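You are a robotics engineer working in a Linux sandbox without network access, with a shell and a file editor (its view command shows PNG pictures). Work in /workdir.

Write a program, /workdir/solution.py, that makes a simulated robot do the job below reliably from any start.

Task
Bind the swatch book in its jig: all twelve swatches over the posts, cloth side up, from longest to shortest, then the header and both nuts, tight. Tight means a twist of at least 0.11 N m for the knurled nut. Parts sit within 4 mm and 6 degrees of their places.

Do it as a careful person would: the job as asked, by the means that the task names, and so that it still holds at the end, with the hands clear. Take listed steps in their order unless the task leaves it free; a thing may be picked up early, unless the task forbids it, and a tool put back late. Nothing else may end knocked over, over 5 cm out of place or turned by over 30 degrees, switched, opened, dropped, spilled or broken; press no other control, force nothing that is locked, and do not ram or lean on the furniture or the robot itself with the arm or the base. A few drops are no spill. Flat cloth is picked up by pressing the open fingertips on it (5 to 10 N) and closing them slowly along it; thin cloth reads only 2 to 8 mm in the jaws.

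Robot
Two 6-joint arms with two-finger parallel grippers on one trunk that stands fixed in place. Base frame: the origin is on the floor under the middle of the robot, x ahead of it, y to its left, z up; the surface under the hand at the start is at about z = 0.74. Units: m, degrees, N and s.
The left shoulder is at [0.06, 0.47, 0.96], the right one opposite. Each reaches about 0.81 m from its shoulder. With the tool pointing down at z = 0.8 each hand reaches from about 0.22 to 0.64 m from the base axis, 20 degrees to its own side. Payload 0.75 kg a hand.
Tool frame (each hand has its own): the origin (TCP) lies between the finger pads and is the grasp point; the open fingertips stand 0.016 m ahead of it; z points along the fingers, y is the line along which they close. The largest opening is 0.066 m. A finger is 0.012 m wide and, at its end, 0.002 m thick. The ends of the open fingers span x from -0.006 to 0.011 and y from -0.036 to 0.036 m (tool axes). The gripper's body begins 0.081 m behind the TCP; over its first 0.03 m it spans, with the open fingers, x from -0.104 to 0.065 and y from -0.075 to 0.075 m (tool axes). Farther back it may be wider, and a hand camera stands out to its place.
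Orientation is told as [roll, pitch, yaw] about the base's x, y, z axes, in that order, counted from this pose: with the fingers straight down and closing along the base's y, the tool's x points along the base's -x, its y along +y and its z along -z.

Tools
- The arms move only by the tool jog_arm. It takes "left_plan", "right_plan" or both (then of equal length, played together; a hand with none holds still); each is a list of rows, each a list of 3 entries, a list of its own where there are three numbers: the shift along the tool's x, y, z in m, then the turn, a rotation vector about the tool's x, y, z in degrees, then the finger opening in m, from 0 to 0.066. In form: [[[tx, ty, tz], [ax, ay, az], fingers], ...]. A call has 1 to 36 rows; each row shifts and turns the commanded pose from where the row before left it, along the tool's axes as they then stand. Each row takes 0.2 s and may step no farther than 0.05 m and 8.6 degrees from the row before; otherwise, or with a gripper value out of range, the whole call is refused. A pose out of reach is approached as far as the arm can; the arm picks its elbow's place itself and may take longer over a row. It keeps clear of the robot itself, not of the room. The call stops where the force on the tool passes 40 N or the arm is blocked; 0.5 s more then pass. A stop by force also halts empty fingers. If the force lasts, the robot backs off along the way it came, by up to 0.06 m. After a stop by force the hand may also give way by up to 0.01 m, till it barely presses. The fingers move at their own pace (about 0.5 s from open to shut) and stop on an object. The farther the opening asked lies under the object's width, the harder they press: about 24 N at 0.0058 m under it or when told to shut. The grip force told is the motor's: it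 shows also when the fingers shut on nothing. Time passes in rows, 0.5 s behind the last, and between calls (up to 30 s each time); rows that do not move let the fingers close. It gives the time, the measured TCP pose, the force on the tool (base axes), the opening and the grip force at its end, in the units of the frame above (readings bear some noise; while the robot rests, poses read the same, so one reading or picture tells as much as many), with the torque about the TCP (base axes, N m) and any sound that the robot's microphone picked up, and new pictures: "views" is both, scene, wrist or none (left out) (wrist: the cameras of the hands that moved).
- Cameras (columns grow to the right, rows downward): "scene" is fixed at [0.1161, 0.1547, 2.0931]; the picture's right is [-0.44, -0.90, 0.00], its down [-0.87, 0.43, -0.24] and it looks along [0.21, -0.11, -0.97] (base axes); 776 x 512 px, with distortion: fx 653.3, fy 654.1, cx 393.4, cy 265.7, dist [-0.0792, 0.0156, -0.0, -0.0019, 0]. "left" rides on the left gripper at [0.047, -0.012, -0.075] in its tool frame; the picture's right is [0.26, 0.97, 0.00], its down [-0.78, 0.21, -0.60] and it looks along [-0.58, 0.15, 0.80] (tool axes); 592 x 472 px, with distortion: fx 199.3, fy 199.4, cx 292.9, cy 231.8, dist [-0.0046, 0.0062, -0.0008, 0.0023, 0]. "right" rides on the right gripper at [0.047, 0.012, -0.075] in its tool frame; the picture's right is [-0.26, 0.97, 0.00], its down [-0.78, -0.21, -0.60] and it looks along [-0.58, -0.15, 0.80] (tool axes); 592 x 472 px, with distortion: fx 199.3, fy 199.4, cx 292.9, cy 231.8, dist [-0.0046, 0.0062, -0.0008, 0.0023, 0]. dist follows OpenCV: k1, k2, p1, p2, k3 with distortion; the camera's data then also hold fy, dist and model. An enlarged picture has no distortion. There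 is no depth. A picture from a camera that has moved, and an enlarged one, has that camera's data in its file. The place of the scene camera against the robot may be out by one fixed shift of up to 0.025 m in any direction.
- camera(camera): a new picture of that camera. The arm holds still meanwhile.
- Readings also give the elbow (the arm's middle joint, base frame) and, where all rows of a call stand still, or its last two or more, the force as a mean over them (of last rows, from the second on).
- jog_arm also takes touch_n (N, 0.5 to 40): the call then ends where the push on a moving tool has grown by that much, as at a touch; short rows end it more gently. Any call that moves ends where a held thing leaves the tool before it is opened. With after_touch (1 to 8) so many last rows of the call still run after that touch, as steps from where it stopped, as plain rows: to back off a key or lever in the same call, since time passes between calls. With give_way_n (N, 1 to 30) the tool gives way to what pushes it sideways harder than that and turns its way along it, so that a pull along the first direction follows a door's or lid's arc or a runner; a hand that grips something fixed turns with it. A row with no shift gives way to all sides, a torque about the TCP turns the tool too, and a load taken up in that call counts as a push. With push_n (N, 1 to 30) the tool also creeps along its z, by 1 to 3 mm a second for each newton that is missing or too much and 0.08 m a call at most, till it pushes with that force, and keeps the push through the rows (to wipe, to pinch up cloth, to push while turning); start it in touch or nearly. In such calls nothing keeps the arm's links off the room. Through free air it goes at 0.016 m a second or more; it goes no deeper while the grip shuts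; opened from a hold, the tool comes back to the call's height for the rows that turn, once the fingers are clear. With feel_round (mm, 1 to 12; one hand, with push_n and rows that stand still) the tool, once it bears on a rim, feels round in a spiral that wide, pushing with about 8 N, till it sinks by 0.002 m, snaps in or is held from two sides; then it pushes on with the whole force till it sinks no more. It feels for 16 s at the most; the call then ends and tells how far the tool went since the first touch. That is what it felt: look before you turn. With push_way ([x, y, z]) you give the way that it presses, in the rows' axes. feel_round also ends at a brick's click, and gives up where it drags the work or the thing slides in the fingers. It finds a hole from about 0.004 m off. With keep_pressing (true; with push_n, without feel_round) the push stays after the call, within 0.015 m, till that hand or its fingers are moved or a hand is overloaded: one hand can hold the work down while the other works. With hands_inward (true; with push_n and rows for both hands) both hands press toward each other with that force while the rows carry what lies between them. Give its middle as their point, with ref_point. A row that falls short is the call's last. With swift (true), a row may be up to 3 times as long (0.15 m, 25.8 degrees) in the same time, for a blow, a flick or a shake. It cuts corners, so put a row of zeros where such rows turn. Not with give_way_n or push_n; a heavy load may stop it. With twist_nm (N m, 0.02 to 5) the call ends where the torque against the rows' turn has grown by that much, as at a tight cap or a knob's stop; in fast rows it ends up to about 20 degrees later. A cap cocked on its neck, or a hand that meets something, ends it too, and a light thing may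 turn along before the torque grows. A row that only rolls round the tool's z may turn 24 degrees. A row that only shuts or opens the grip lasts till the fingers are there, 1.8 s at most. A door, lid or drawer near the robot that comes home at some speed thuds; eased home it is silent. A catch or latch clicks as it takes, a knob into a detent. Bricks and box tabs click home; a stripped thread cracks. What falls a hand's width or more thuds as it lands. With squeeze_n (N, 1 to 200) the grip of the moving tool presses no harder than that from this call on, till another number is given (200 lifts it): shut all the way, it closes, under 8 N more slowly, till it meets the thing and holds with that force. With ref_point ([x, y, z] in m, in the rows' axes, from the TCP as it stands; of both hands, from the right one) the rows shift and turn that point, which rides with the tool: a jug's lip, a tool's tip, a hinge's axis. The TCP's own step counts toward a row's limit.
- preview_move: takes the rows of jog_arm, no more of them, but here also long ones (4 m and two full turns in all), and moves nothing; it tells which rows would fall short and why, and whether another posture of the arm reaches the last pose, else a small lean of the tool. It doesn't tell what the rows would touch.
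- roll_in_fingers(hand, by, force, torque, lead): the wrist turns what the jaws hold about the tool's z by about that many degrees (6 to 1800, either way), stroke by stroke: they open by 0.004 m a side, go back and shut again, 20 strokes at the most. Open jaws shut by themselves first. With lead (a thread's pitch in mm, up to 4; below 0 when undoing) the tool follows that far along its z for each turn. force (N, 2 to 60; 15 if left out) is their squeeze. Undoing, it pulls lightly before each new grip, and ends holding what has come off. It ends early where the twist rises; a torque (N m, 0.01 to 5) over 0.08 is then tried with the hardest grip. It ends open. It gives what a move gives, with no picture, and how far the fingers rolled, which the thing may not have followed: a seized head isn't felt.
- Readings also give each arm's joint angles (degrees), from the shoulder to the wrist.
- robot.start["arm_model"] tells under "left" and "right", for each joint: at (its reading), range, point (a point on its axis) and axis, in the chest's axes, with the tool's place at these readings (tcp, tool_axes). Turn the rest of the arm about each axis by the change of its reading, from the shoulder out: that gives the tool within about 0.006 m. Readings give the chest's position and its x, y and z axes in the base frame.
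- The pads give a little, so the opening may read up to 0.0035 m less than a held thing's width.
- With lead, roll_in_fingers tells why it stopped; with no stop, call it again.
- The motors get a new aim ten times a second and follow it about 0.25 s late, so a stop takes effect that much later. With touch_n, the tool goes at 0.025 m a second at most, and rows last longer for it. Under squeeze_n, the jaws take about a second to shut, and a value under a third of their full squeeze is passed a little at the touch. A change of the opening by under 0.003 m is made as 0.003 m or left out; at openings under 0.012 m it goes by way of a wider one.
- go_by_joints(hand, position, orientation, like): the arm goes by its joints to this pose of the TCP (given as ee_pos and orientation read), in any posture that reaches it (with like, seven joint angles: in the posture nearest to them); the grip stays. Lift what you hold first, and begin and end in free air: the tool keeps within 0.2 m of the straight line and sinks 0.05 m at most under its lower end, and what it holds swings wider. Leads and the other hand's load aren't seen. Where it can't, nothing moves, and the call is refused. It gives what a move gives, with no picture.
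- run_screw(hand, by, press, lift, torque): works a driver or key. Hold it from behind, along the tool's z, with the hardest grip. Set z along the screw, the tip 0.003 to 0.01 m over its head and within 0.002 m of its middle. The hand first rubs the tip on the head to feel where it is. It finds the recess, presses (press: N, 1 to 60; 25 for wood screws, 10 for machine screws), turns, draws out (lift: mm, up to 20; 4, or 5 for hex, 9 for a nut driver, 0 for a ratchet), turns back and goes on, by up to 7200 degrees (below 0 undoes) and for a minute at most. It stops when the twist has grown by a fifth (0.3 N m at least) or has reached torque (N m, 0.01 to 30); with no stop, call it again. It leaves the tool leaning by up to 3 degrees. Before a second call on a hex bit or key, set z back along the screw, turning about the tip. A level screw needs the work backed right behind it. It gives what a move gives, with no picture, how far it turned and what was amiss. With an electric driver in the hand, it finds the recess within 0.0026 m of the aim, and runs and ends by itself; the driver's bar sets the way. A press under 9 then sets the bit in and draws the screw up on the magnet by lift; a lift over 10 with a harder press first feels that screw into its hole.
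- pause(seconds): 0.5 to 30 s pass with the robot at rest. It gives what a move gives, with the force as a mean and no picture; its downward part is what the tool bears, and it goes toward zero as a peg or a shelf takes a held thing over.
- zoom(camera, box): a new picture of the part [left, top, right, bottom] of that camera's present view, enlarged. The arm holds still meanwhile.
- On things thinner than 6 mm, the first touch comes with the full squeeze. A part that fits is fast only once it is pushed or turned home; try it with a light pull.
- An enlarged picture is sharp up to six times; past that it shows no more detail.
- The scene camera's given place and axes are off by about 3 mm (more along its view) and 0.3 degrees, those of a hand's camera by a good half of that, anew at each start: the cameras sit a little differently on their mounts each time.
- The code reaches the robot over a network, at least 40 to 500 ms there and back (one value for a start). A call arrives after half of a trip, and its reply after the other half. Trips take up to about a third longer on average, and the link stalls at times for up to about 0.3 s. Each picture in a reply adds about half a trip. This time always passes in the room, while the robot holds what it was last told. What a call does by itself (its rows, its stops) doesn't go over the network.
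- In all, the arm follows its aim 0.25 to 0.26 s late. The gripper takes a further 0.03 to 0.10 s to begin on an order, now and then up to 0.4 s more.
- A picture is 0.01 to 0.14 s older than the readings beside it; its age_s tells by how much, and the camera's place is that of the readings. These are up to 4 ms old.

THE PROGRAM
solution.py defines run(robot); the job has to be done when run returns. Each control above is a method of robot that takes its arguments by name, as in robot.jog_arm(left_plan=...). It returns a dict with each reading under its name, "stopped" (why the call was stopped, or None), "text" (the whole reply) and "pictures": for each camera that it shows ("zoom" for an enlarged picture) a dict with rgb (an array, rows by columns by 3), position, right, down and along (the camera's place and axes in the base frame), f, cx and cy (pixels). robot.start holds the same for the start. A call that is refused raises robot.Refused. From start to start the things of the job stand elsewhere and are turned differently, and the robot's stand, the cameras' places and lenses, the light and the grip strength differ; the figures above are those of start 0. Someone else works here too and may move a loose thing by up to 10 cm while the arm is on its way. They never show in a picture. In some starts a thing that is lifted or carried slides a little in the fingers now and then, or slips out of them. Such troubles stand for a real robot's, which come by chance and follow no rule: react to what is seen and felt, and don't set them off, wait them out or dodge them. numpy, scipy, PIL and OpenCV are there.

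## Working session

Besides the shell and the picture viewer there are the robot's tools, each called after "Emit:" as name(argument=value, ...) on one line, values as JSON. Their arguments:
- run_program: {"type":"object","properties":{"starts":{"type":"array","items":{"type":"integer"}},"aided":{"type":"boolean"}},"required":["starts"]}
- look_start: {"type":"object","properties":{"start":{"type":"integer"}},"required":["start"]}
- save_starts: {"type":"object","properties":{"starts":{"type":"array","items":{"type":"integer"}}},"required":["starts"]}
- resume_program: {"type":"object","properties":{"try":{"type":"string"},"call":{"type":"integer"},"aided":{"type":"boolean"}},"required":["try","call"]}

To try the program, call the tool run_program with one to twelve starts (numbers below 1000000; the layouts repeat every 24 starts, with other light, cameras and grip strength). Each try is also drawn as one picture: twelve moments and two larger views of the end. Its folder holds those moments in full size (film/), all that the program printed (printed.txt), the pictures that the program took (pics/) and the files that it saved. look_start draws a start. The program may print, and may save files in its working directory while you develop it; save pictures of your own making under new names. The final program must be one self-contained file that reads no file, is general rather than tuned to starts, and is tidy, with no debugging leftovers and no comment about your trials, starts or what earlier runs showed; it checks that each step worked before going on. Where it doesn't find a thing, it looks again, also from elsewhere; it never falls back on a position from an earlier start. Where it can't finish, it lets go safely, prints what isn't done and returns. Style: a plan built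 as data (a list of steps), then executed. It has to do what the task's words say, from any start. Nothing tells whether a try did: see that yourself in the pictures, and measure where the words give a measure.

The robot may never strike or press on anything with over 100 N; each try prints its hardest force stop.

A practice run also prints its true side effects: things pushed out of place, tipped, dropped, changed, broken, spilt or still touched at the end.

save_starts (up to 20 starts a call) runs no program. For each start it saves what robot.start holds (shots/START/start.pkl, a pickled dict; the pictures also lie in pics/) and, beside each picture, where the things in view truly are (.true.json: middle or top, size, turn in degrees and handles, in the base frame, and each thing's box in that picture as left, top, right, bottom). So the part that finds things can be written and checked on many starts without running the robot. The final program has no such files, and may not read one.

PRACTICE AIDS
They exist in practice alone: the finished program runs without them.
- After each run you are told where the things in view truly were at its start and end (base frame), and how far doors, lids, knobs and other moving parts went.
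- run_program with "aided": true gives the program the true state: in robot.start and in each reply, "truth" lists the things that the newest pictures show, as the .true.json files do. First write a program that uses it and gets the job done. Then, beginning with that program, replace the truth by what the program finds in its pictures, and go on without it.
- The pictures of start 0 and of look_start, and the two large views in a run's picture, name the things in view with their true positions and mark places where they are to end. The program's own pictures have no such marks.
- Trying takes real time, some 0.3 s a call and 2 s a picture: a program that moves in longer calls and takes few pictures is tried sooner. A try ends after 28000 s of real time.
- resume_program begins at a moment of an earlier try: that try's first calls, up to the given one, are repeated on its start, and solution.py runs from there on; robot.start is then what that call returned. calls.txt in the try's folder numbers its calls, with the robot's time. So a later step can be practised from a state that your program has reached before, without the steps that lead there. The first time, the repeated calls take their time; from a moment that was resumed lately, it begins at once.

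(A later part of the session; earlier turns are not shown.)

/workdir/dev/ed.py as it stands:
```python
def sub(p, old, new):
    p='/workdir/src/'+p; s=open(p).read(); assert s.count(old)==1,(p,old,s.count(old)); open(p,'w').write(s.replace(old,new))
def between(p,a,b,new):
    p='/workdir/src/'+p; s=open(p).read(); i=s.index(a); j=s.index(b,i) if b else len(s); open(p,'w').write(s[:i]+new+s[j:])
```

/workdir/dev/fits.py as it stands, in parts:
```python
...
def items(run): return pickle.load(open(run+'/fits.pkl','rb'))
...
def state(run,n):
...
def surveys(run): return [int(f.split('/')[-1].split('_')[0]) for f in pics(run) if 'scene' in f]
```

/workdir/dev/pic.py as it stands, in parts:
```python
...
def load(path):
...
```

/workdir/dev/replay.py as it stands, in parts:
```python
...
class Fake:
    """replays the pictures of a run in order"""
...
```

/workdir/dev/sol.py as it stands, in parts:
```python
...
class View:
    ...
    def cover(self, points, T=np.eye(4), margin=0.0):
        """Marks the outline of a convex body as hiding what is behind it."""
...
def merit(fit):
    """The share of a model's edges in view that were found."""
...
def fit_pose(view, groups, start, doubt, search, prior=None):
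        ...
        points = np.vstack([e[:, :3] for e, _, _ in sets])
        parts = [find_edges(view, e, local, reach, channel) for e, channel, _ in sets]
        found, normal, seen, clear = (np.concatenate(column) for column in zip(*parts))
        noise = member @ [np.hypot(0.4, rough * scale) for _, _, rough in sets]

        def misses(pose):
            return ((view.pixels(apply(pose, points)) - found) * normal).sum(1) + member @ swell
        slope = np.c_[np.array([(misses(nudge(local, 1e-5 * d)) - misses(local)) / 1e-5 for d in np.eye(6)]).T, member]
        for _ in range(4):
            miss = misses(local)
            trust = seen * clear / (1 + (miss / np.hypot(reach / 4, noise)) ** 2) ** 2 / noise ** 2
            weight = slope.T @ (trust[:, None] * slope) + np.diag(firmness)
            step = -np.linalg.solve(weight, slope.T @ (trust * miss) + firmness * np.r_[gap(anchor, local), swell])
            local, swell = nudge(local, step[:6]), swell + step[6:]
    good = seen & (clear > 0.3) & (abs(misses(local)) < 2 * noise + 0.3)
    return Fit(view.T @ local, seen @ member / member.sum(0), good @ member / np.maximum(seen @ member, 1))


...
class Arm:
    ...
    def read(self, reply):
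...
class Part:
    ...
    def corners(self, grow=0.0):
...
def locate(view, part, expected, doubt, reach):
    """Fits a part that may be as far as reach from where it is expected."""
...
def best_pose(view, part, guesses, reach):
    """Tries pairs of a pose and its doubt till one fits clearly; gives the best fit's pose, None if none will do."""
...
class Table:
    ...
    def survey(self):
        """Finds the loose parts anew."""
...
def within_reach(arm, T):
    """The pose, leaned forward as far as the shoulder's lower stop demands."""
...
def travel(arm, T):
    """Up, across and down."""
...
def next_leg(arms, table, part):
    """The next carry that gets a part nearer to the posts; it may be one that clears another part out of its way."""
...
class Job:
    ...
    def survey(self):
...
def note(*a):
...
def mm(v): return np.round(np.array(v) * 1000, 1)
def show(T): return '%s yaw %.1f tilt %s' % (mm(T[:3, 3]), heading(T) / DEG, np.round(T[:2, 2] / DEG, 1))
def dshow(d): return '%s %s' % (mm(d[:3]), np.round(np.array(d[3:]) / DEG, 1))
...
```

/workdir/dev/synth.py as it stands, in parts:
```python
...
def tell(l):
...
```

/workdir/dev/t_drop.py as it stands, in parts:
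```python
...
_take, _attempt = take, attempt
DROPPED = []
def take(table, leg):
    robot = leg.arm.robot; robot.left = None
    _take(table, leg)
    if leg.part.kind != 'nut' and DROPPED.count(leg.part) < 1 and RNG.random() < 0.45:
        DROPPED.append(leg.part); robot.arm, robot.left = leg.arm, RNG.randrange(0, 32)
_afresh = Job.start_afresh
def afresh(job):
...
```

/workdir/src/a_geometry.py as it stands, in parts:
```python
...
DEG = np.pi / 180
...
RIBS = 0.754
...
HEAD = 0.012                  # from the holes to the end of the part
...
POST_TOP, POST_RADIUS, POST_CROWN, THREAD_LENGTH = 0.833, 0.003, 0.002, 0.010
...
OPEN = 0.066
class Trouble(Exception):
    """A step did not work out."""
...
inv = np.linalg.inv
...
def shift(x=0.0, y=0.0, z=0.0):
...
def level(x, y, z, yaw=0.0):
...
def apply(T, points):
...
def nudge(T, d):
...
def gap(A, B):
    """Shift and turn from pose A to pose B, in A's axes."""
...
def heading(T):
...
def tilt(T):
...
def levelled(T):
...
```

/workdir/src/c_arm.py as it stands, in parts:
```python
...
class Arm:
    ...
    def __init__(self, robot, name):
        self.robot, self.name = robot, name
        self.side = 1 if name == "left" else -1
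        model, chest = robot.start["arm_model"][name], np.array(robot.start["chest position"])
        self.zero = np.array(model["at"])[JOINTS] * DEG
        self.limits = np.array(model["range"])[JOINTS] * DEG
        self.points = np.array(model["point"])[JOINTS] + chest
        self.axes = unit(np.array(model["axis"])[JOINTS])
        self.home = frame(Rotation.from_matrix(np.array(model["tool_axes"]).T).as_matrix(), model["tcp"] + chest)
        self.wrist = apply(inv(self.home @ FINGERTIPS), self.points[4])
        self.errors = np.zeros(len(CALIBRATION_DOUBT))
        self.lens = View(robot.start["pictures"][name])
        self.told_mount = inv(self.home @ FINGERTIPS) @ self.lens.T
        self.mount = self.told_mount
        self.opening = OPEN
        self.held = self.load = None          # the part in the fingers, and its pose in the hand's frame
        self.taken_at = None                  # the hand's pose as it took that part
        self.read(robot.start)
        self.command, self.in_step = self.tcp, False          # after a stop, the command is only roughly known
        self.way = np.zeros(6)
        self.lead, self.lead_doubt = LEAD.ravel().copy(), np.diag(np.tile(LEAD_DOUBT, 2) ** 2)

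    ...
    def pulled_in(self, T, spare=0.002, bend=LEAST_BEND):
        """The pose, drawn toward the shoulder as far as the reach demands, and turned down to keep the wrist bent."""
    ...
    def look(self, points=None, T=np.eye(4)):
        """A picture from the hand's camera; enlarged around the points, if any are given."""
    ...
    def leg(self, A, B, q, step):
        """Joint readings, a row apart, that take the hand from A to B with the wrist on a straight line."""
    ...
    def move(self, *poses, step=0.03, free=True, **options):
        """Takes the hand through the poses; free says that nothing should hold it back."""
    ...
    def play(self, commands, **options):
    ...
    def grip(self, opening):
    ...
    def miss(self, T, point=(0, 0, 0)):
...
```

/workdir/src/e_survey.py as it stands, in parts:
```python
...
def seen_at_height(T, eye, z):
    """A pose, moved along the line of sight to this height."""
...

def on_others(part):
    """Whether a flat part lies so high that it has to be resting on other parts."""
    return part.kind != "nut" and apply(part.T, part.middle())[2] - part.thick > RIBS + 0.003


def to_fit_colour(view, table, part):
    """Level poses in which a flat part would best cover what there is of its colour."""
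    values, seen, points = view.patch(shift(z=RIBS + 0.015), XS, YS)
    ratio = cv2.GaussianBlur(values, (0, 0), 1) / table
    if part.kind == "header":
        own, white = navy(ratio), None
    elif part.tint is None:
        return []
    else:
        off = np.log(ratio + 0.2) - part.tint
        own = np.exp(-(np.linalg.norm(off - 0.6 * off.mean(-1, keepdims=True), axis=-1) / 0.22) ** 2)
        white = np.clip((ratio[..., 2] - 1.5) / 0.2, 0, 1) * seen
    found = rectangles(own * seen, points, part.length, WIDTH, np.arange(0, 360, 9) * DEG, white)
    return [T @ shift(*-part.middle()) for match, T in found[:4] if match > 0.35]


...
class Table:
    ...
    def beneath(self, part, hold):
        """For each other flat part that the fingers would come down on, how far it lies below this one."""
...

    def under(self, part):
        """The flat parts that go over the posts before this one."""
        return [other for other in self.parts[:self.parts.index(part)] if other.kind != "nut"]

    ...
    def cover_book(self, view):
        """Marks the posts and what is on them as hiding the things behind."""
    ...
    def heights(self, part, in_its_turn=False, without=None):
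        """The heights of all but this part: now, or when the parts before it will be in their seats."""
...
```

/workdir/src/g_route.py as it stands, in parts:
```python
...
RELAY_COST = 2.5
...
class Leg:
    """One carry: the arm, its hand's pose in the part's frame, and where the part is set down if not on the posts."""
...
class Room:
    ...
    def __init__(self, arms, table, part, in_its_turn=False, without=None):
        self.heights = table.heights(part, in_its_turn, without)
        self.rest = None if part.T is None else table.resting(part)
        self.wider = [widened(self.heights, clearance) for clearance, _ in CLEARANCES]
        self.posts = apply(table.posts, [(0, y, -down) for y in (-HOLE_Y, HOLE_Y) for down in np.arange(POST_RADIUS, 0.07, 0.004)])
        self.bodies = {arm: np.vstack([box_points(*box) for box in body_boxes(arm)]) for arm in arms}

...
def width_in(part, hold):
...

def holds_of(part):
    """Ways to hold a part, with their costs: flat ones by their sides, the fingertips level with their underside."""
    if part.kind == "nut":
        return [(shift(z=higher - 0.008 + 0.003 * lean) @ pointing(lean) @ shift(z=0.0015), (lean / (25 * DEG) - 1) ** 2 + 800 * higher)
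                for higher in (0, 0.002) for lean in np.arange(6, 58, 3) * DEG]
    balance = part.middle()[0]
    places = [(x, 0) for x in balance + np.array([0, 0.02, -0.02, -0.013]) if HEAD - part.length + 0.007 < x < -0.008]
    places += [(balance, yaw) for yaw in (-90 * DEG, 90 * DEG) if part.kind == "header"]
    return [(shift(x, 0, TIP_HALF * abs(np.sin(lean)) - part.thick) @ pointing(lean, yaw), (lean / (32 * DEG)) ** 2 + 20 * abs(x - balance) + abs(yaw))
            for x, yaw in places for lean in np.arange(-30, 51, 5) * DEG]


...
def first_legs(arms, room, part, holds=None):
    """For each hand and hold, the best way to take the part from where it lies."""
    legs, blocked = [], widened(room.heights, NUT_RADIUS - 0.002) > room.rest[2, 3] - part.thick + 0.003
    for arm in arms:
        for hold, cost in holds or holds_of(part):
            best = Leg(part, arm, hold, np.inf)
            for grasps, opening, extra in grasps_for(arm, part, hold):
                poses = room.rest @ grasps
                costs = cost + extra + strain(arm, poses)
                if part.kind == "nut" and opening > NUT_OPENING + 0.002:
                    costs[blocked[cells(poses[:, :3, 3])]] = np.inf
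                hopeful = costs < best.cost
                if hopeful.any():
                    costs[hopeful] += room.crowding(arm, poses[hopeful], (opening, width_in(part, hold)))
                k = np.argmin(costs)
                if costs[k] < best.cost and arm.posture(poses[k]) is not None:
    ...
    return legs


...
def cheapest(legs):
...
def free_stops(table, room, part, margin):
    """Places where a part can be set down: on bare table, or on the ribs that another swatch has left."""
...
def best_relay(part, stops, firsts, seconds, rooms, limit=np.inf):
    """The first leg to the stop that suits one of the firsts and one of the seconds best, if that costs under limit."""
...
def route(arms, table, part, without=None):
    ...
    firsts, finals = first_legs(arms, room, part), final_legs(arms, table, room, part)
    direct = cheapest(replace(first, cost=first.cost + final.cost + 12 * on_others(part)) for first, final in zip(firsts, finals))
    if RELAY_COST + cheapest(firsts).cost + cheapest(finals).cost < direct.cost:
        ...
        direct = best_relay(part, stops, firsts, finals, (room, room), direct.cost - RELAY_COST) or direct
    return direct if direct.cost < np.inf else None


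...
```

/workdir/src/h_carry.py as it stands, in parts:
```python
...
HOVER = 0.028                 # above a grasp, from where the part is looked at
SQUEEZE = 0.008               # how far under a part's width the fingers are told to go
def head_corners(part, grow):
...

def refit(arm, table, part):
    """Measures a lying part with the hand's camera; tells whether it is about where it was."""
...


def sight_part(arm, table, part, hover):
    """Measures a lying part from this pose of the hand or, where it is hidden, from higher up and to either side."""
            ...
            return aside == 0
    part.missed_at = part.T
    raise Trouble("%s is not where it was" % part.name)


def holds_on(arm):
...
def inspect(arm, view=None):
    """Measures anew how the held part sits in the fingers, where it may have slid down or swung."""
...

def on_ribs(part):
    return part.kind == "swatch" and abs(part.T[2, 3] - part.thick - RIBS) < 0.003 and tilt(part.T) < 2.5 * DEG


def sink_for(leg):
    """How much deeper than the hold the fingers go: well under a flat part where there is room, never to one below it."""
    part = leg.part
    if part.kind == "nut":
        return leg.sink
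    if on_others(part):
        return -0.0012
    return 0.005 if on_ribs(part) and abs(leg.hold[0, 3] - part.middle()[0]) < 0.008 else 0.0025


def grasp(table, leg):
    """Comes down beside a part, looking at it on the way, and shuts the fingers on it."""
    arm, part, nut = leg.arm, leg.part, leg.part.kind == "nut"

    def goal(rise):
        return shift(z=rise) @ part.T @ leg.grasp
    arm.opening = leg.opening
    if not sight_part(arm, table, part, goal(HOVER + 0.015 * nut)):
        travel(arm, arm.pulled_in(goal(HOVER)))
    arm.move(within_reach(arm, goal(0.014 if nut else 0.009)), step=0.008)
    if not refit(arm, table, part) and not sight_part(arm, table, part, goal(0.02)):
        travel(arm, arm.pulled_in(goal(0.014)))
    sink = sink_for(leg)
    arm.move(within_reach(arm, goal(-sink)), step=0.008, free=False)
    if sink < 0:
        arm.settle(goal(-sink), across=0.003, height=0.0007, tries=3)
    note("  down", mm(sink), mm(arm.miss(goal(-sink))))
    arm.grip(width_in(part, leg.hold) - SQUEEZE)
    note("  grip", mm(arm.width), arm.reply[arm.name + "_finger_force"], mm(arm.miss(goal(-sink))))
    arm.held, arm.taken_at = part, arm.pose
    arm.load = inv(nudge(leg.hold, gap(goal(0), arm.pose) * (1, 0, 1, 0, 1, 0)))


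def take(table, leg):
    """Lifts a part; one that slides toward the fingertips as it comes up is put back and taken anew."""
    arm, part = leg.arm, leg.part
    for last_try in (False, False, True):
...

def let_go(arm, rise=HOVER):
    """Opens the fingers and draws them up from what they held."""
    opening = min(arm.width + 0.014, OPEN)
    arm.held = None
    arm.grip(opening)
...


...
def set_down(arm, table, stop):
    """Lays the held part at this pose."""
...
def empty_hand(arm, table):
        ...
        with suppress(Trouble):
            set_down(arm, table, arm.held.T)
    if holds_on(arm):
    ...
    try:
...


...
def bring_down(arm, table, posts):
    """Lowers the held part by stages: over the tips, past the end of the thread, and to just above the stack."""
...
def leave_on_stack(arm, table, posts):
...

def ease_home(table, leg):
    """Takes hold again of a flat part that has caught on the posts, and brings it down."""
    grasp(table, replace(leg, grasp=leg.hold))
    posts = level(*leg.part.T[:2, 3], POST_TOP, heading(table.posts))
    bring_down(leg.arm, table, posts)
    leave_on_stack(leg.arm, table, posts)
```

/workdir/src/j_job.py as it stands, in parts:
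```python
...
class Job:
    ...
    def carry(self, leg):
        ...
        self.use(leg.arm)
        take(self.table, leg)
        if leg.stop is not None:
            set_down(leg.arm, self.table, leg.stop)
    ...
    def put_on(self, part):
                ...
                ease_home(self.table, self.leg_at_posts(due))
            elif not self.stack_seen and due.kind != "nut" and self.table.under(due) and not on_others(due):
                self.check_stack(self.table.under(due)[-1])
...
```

```bash
cd /workdir; PYTHONPATH=dev python3 - <<'EOF'
from ed import *
p='e_survey.py'
between(p,"def on_others(part):","def to_fit_colour(","")
sub(p,"    def under(self, part):",'''    def on_others(self, part):
        return bool(self.beneath(part, shift(*part.middle())))

    def under(self, part):''')
p='c_arm.py'
sub(p,"        self.taken_at = None                  # the hand's pose as it took that part","        self.taken_at = self.taken_from = None          # the hand's pose and the part's, as it took that part")
p='g_route.py'
sub(p,"        self.heights = table.heights(part, in_its_turn, without)","        self.table, self.heights = table, table.heights(part, in_its_turn, without)")
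sub(p,"def holds_of(part):","def holds_of(part, anywhere=False):")
sub(p,"    places = [(x, 0) for x in balance + np.array([0, 0.02, -0.02, -0.013]) if HEAD - part.length + 0.007 < x < -0.008]\n",
"""    places = HEAD - part.length + np.arange(0.008, part.length, 0.01) if anywhere else balance + np.array([0, 0.02, -0.02, -0.013])
    places = [(x, 0) for x in places if HEAD - part.length + 0.007 < x < -0.008]
""")
sub(p,'''            best = Leg(part, arm, hold, np.inf)
            for grasps''','''            best = Leg(part, arm, hold, np.inf)
            cost += 5 * max(1 - min(room.table.beneath(part, hold).values(), default=1) / 0.006, 0)
            for grasps''')
between(p,"    direct = cheapest(replace(first, cost=first.cost + final.cost + 12","    return direct if",'''    direct = cheapest(replace(first, cost=first.cost + final.cost) for first, final in zip(firsts, finals))
    limit = direct.cost - RELAY_COST
    if table.on_others(part):
        firsts, limit = first_legs(arms, room, part, holds_of(part, anywhere=True)), np.inf
    if cheapest(firsts).cost + cheapest(finals).cost < limit:
        stops = list(free_stops(table, room, part, 0.02 if part.kind == "nut" else 0.006))
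        direct = best_relay(part, stops, firsts, finals, (room, room), limit) or direct
''')
p='j_job.py'
sub(p,"and not on_others(due):","and not self.table.on_others(due):")
sub(p,'''        take(self.table, leg)
        if leg.stop''','''        if not take(self.table, leg):
            return
        if leg.stop''')
p='h_carry.py'
between(p,"def refit(","def sight_part(",'''def ways_to_lie(part, eye):
    """Poses that a part may truly have, each with its doubt, the likeliest first."""
    middle, yaw_doubt = shift(*part.middle()), 1e-4 if part.kind == "nut" else 4 * DEG
    changes = [(0, (0, 0), 1)] + [(rise, (0, 0), 5) for rise in (0, 0.007, -0.007, 0.015, -0.015)]
    if part.kind != "nut":
        changes += [(rise, lean, 5) for lean in ((0, 11), (0, -11), (14, 0), (-14, 0)) for rise in (0, 0.008, -0.008)]
    for rise, lean, slope in changes:
        T = part.T @ nudge(middle, np.r_[0, 0, 0, lean, 0] * DEG) @ inv(middle)
        yield seen_at_height(T, eye, T[2, 3] + rise), [0.006, 0.006, 0.003, slope * DEG, slope * DEG, yaw_doubt]


def refit(arm, table, part):
    """Measures a lying part with the hand's camera; tells whether it is about where it was."""
    view = arm.look(head_corners(part, 0.012), part.T)
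    if part.kind == "nut":
        table.cover_book(view)
    found = best_pose(view, part, ways_to_lie(part, view.T[:3, 3]), 0.012)
    note("  refit", part.name, found is not None and dshow(gap(part.T, found)))
    if found is not None:
        part.T = found if tilt(found) > 2.5 * DEG and part.kind != "nut" else levelled(found)
    return found is not None


''')
sub(p,"    part.missed_at = part.T\n","    part.missed_at, part.T = part.T, None\n")
between(p,"def on_ribs(","def let_go(",'''def on_ribs(part):
    return part.kind == "swatch" and abs(part.T[2, 3] - part.thick - RIBS) < 0.003 and tilt(part.T) < 2.5 * DEG


def approach(table, leg):
    """Brings the open fingers down over a part, looking at it on the way; tells whether it lies as the leg assumes."""
    arm, part, nut, assumed = leg.arm, leg.part, leg.part.kind == "nut", leg.part.T

    def goal(rise):
        return shift(z=rise) @ part.T @ leg.grasp
    arm.opening = leg.opening
    from_there = sight_part(arm, table, part, goal(HOVER + 0.015 * nut))
    if assumed[:3, 2] @ part.T[:3, 2] < np.cos(7 * DEG) or abs(assumed[2, 3] - part.T[2, 3]) > 0.007:
        return False
    if not from_there:
        travel(arm, arm.pulled_in(goal(HOVER)))
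    arm.move(within_reach(arm, goal(0.014 if nut else 0.009)), step=0.008)
    if not refit(arm, table, part) and not sight_part(arm, table, part, goal(0.02)):
        travel(arm, arm.pulled_in(goal(0.014)))
    return True


def grasp(table, leg, deeper=0.0):
    """Shuts the fingers on a part: well down where there is room, but short of any part below it, which it gives."""
    arm, part, goal = leg.arm, leg.part, leg.part.T @ leg.grasp
    below = {other: gap for other, gap in table.beneath(part, leg.hold).items() if gap < 0.008}
    balanced = on_ribs(part) and abs(leg.hold[0, 3] - part.middle()[0]) < 0.008
    sink = leg.sink if part.kind == "nut" else 0.005 if balanced else 0.0025
    low = shift(z=-deeper - min([sink] + [gap - 0.003 for gap in below.values()])) @ goal
    arm.move(within_reach(arm, shift(z=0.004 * bool(below)) @ low), step=0.008, free=False)
    for _ in range(6 if below else 0):
        note("   descend", mm(arm.miss(low)))
        if arm.miss(low)[2] > 0.0005:
            arm.play([shift(z=-0.6 * arm.miss(low)[2]) @ arm.command])
    note("  down", mm(goal[2, 3] - low[2, 3]), mm(arm.miss(low)), {other.name: mm(gap) for other, gap in below.items()})
    arm.grip(width_in(part, leg.hold) - SQUEEZE)
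    note("  grip", mm(arm.width), arm.reply[arm.name + "_finger_force"], mm(arm.miss(low)))
    arm.held, arm.taken_at, arm.taken_from, part.T = part, arm.pose, part.T, None
    arm.load = inv(nudge(leg.hold, gap(goal, arm.pose) * (1, 0, 1, 0, 1, 0)))
    return list(below)


def came_along(arm, other):
    """Whether another part has been lifted with the held one."""
    poses = other.T, arm.pose @ inv(arm.taken_at) @ other.T
    view = arm.look(np.vstack([apply(T, head_corners(other, 0.008)) for T in poses]))
    view.cover(arm.held.corners(0.001), view.hand @ arm.load)
    fit = max((locate(view, other, T, [0.004, 0.004, 0.003, 3 * DEG, 3 * DEG, 3 * DEG], 0.005) for T in poses), key=merit)
    note("  along?", other.name, "%.2f" % merit(fit), mm(fit.T[2, 3] - other.T[2, 3]), "of", mm(poses[1][2, 3] - other.T[2, 3]))
    return merit(fit) > 0.6 and fit.T[2, 3] > (poses[0][2, 3] + poses[1][2, 3]) / 2


def take(table, leg):
    """Lifts a part, and tells whether it did. It is put back if another one comes along, or if it slides in the fingers."""
    arm, part, deeper = leg.arm, leg.part, 0.0
    for tries in range(6):
        if not approach(table, leg):
            return False
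        slot = [levelled(part.T) @ shift(*part.middle())] if on_ribs(part) and not table.on_others(part) else []
        below = grasp(table, leg, deeper)
        if below:
            arm.move(arm.pulled_in(shift(z=0.014) @ arm.pose), step=0.005)
            if not holds_on(arm) or any(came_along(arm, other) for other in below):
                deeper += -0.001 if holds_on(arm) else 0.0012
                arm.move(shift(z=0.001) @ arm.taken_at, step=0.005, free=False)
                part.T = arm.taken_from
                let_go(arm)
                continue
        arm.move(arm.pulled_in(shift(z=0.03) @ arm.taken_at), step=0.01)
        inspect(arm)
        if below or tries > 1 or inv(arm.load)[2, 3] < leg.hold[2, 3] + 0.0025:
            table.slots += slot
            return True
        set_down(arm, table, arm.taken_from)
    raise Trouble("%s cannot be taken off what it lies on" % part.name)


''')
sub(p,"    opening = min(arm.width + 0.014, OPEN)\n    arm.held = None","    opening = min(max(arm.width + 0.014, arm.opening + 0.02), OPEN)\n    arm.held = None")
sub(p,"set_down(arm, table, arm.held.T)","set_down(arm, table, arm.taken_from)")
between(p,"def ease_home(",None,'''def ease_home(table, leg):
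    """Takes hold again of a flat part that has caught on the posts, and brings it down."""
    if approach(table, leg):
        posts = level(*leg.part.T[:2, 3], POST_TOP, heading(table.posts))
        grasp(table, leg)
        bring_down(leg.arm, table, posts)
        leave_on_stack(leg.arm, table, posts)


''')
sub(p,"    opening = min(max(arm.width + 0.014, arm.opening + 0.02), OPEN)\n    arm.held = None","    opening = min(arm.width + 0.014, OPEN)\n    arm.held = None")
EOF
grep -n "part.T\b" src/h_carry.py src/i_nuts.py | cut -c1-140 | tail -8; grep -n "nut.T" src/i_nuts.py | head -5 | cut -c1-140
```

```text
src/h_carry.py:77:    if assumed[:3, 2] @ part.T[:3, 2] < np.cos(7 * DEG) or abs(assumed[2, 3] - part.T[2, 3]) > 0.007:
src/h_carry.py:89:    arm, part, goal = leg.arm, leg.part, leg.part.T @ leg.grasp
src/h_carry.py:102:    arm.held, arm.taken_at, arm.taken_from, part.T = part, arm.pose, part.T, None
src/h_carry.py:123:        slot = [levelled(part.T) @ shift(*part.middle())] if on_ribs(part) and not table.on_others(part) else []
src/h_carry.py:130:                part.T = arm.taken_from
src/h_carry.py:164:    part.T = stop
src/h_carry.py:256:            part.T, part.placed = fit.T, bool(off[2] < 0.003 and tilt(fit.T) < 3 * DEG)
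src/h_carry.py:288:        posts = level(*leg.part.T[:2, 3], POST_TOP, heading(table.posts))
27:    expected = nut.T if nut.placed else shift(z=RUN_DOWN) @ table.seat(nut)
36:    nut.T = level(*found[:3, 3])
52:    start, end, stiff = heading(arm.pose @ inv(hold)), arm.azimuth(nut.T) - half, False
54:        swing_round(arm, nut.T[:3, 3] - PITCH * half / np.pi * UP, hold, end, pace, free=False, twist_nm=twist)
60:    note("  TURN", "%.0f of %.0f" % (advance / PITCH * 360, (start - end) / DEG), "%.3f" % twist, "STIFF" if stiff else "free", mm(arm.po
```

```bash
cd /workdir; PYTHONPATH=dev python3 - <<'EOF'
from ed import *
p='h_carry.py'
sub(p,"{other: gap for other, gap in table.beneath(part, leg.hold).items() if gap < 0.008}","{other: spare for other, spare in table.beneath(part, leg.hold).items() if spare < 0.008}")
sub(p,"[gap - 0.003 for gap in below.values()]","[spare - 0.003 for spare in below.values()]")
sub(p,"{other.name: mm(gap) for other, gap in below.items()}","{other.name: mm(g) for other, g in below.items()}")
sub('j_job.py',"        for _ in range(4):\n            legs","        for _ in range(6):\n            legs")
EOF
python3 - <<'EOF'
s=open('/workdir/dev/t_drop.py').read()
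s=s.replace("    _take(table, leg)\n","    if not _take(table, leg): return False\n").replace("RNG.randrange(0, 32)\n","RNG.randrange(0, 32) + RNG2.choice([0, 0, 0, 12])\n    return True\n").replace("DROPPED = []","DROPPED = []; RNG2 = random.Random(5)")
open('/workdir/dev/t_drop.py','w').write(s)
EOF
dev/build.sh dev/t_drop.py; cat > /tmp/plan.py <<'EOF'
import sys,time,re; sys.path.insert(0,'/workdir/dev')
from fits import *
from synth import tell
import sol
for tag,n in [('92',144),('92',198),('92',360),('93',251),('93',425),('94',70)]:
    r='runs/034_start'+tag
    log=pickle.load(open(r+'/log.pkl','rb')); calls=[l for l in log if l[1]=='camera' and l[2]['camera']=='scene']
    S=sorted(int(f.split('_')[-1][:-4]) for f in glob.glob(r+'/state_*.bin'))
    k=[i for i,c in enumerate(calls) if c[0]>n][0]; arms,tb=state(r,max(s for s in S if s<=n)); part=[p for p in tb.parts if not p.placed][0]; part.T=None
    tb.robot=Fake(r,surveys(r)[k]); tb.survey(); t0=time.time(); leg=next_leg(arms,tb,part)
    print(tag,n,part.name,show(part.T),tell(leg),'x %.0f of mid %.0f'%(leg.hold[0,3]*1000,part.middle()[0]*1000),{o.name:mm(g) for o,g in tb.beneath(part,leg.hold).items()},[p.name for p in tb.parts if p.T is None],'%.1fs'%(time.time()-t0))
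EOF
python3 /tmp/plan.py
```

```text
92 144 swatch 3 [ 448.4 -111.7  759. ] yaw 3.8 tilt [ 4.9 -0.5] r25(2) x -64 of mid -64 {} [] 1.2s
92 198 swatch 4 [452.7 210.4 764. ] yaw -9.3 tilt [0. 0.] l0>0.37,0.13>l20(2) x -12 of mid -59 {} [] 3.8s
92 360 swatch 7 [495.6  13.1 790.7] yaw 0.1 tilt [0. 0.] l10>0.39,0.11>l25(2) x -82 of mid -44 {'swatch 1': np.float64(26.2), 'swatch 2': np.float64(21.0), 'swatch 3': np.float64(16.0), 'swatch 4': np.float64(10.9), 'swatch 5': np.float64(5.6)} [] 3.8s
93 251 swatch 4 [521.1  74.2 835.6] yaw 0.4 tilt [-23.5   0.4] l0>0.30,0.10>l10(1) x -62 of mid -59 {'swatch 1': np.float64(43.0), 'swatch 2': np.float64(38.2), 'swatch 3': np.float64(33.0)} [] 4.0s
93 425 swatch 8 [538.1 201.2 765.2] yaw 0.9 tilt [-6.4  0.4] l15(1) x -39 of mid -39 {} [] 0.9s
94 70 swatch 1 [567.   72.9 833.9] yaw -0.1 tilt [-26.5  -0.2] l15(1) x -74 of mid -74 {} [] 0.9s
```

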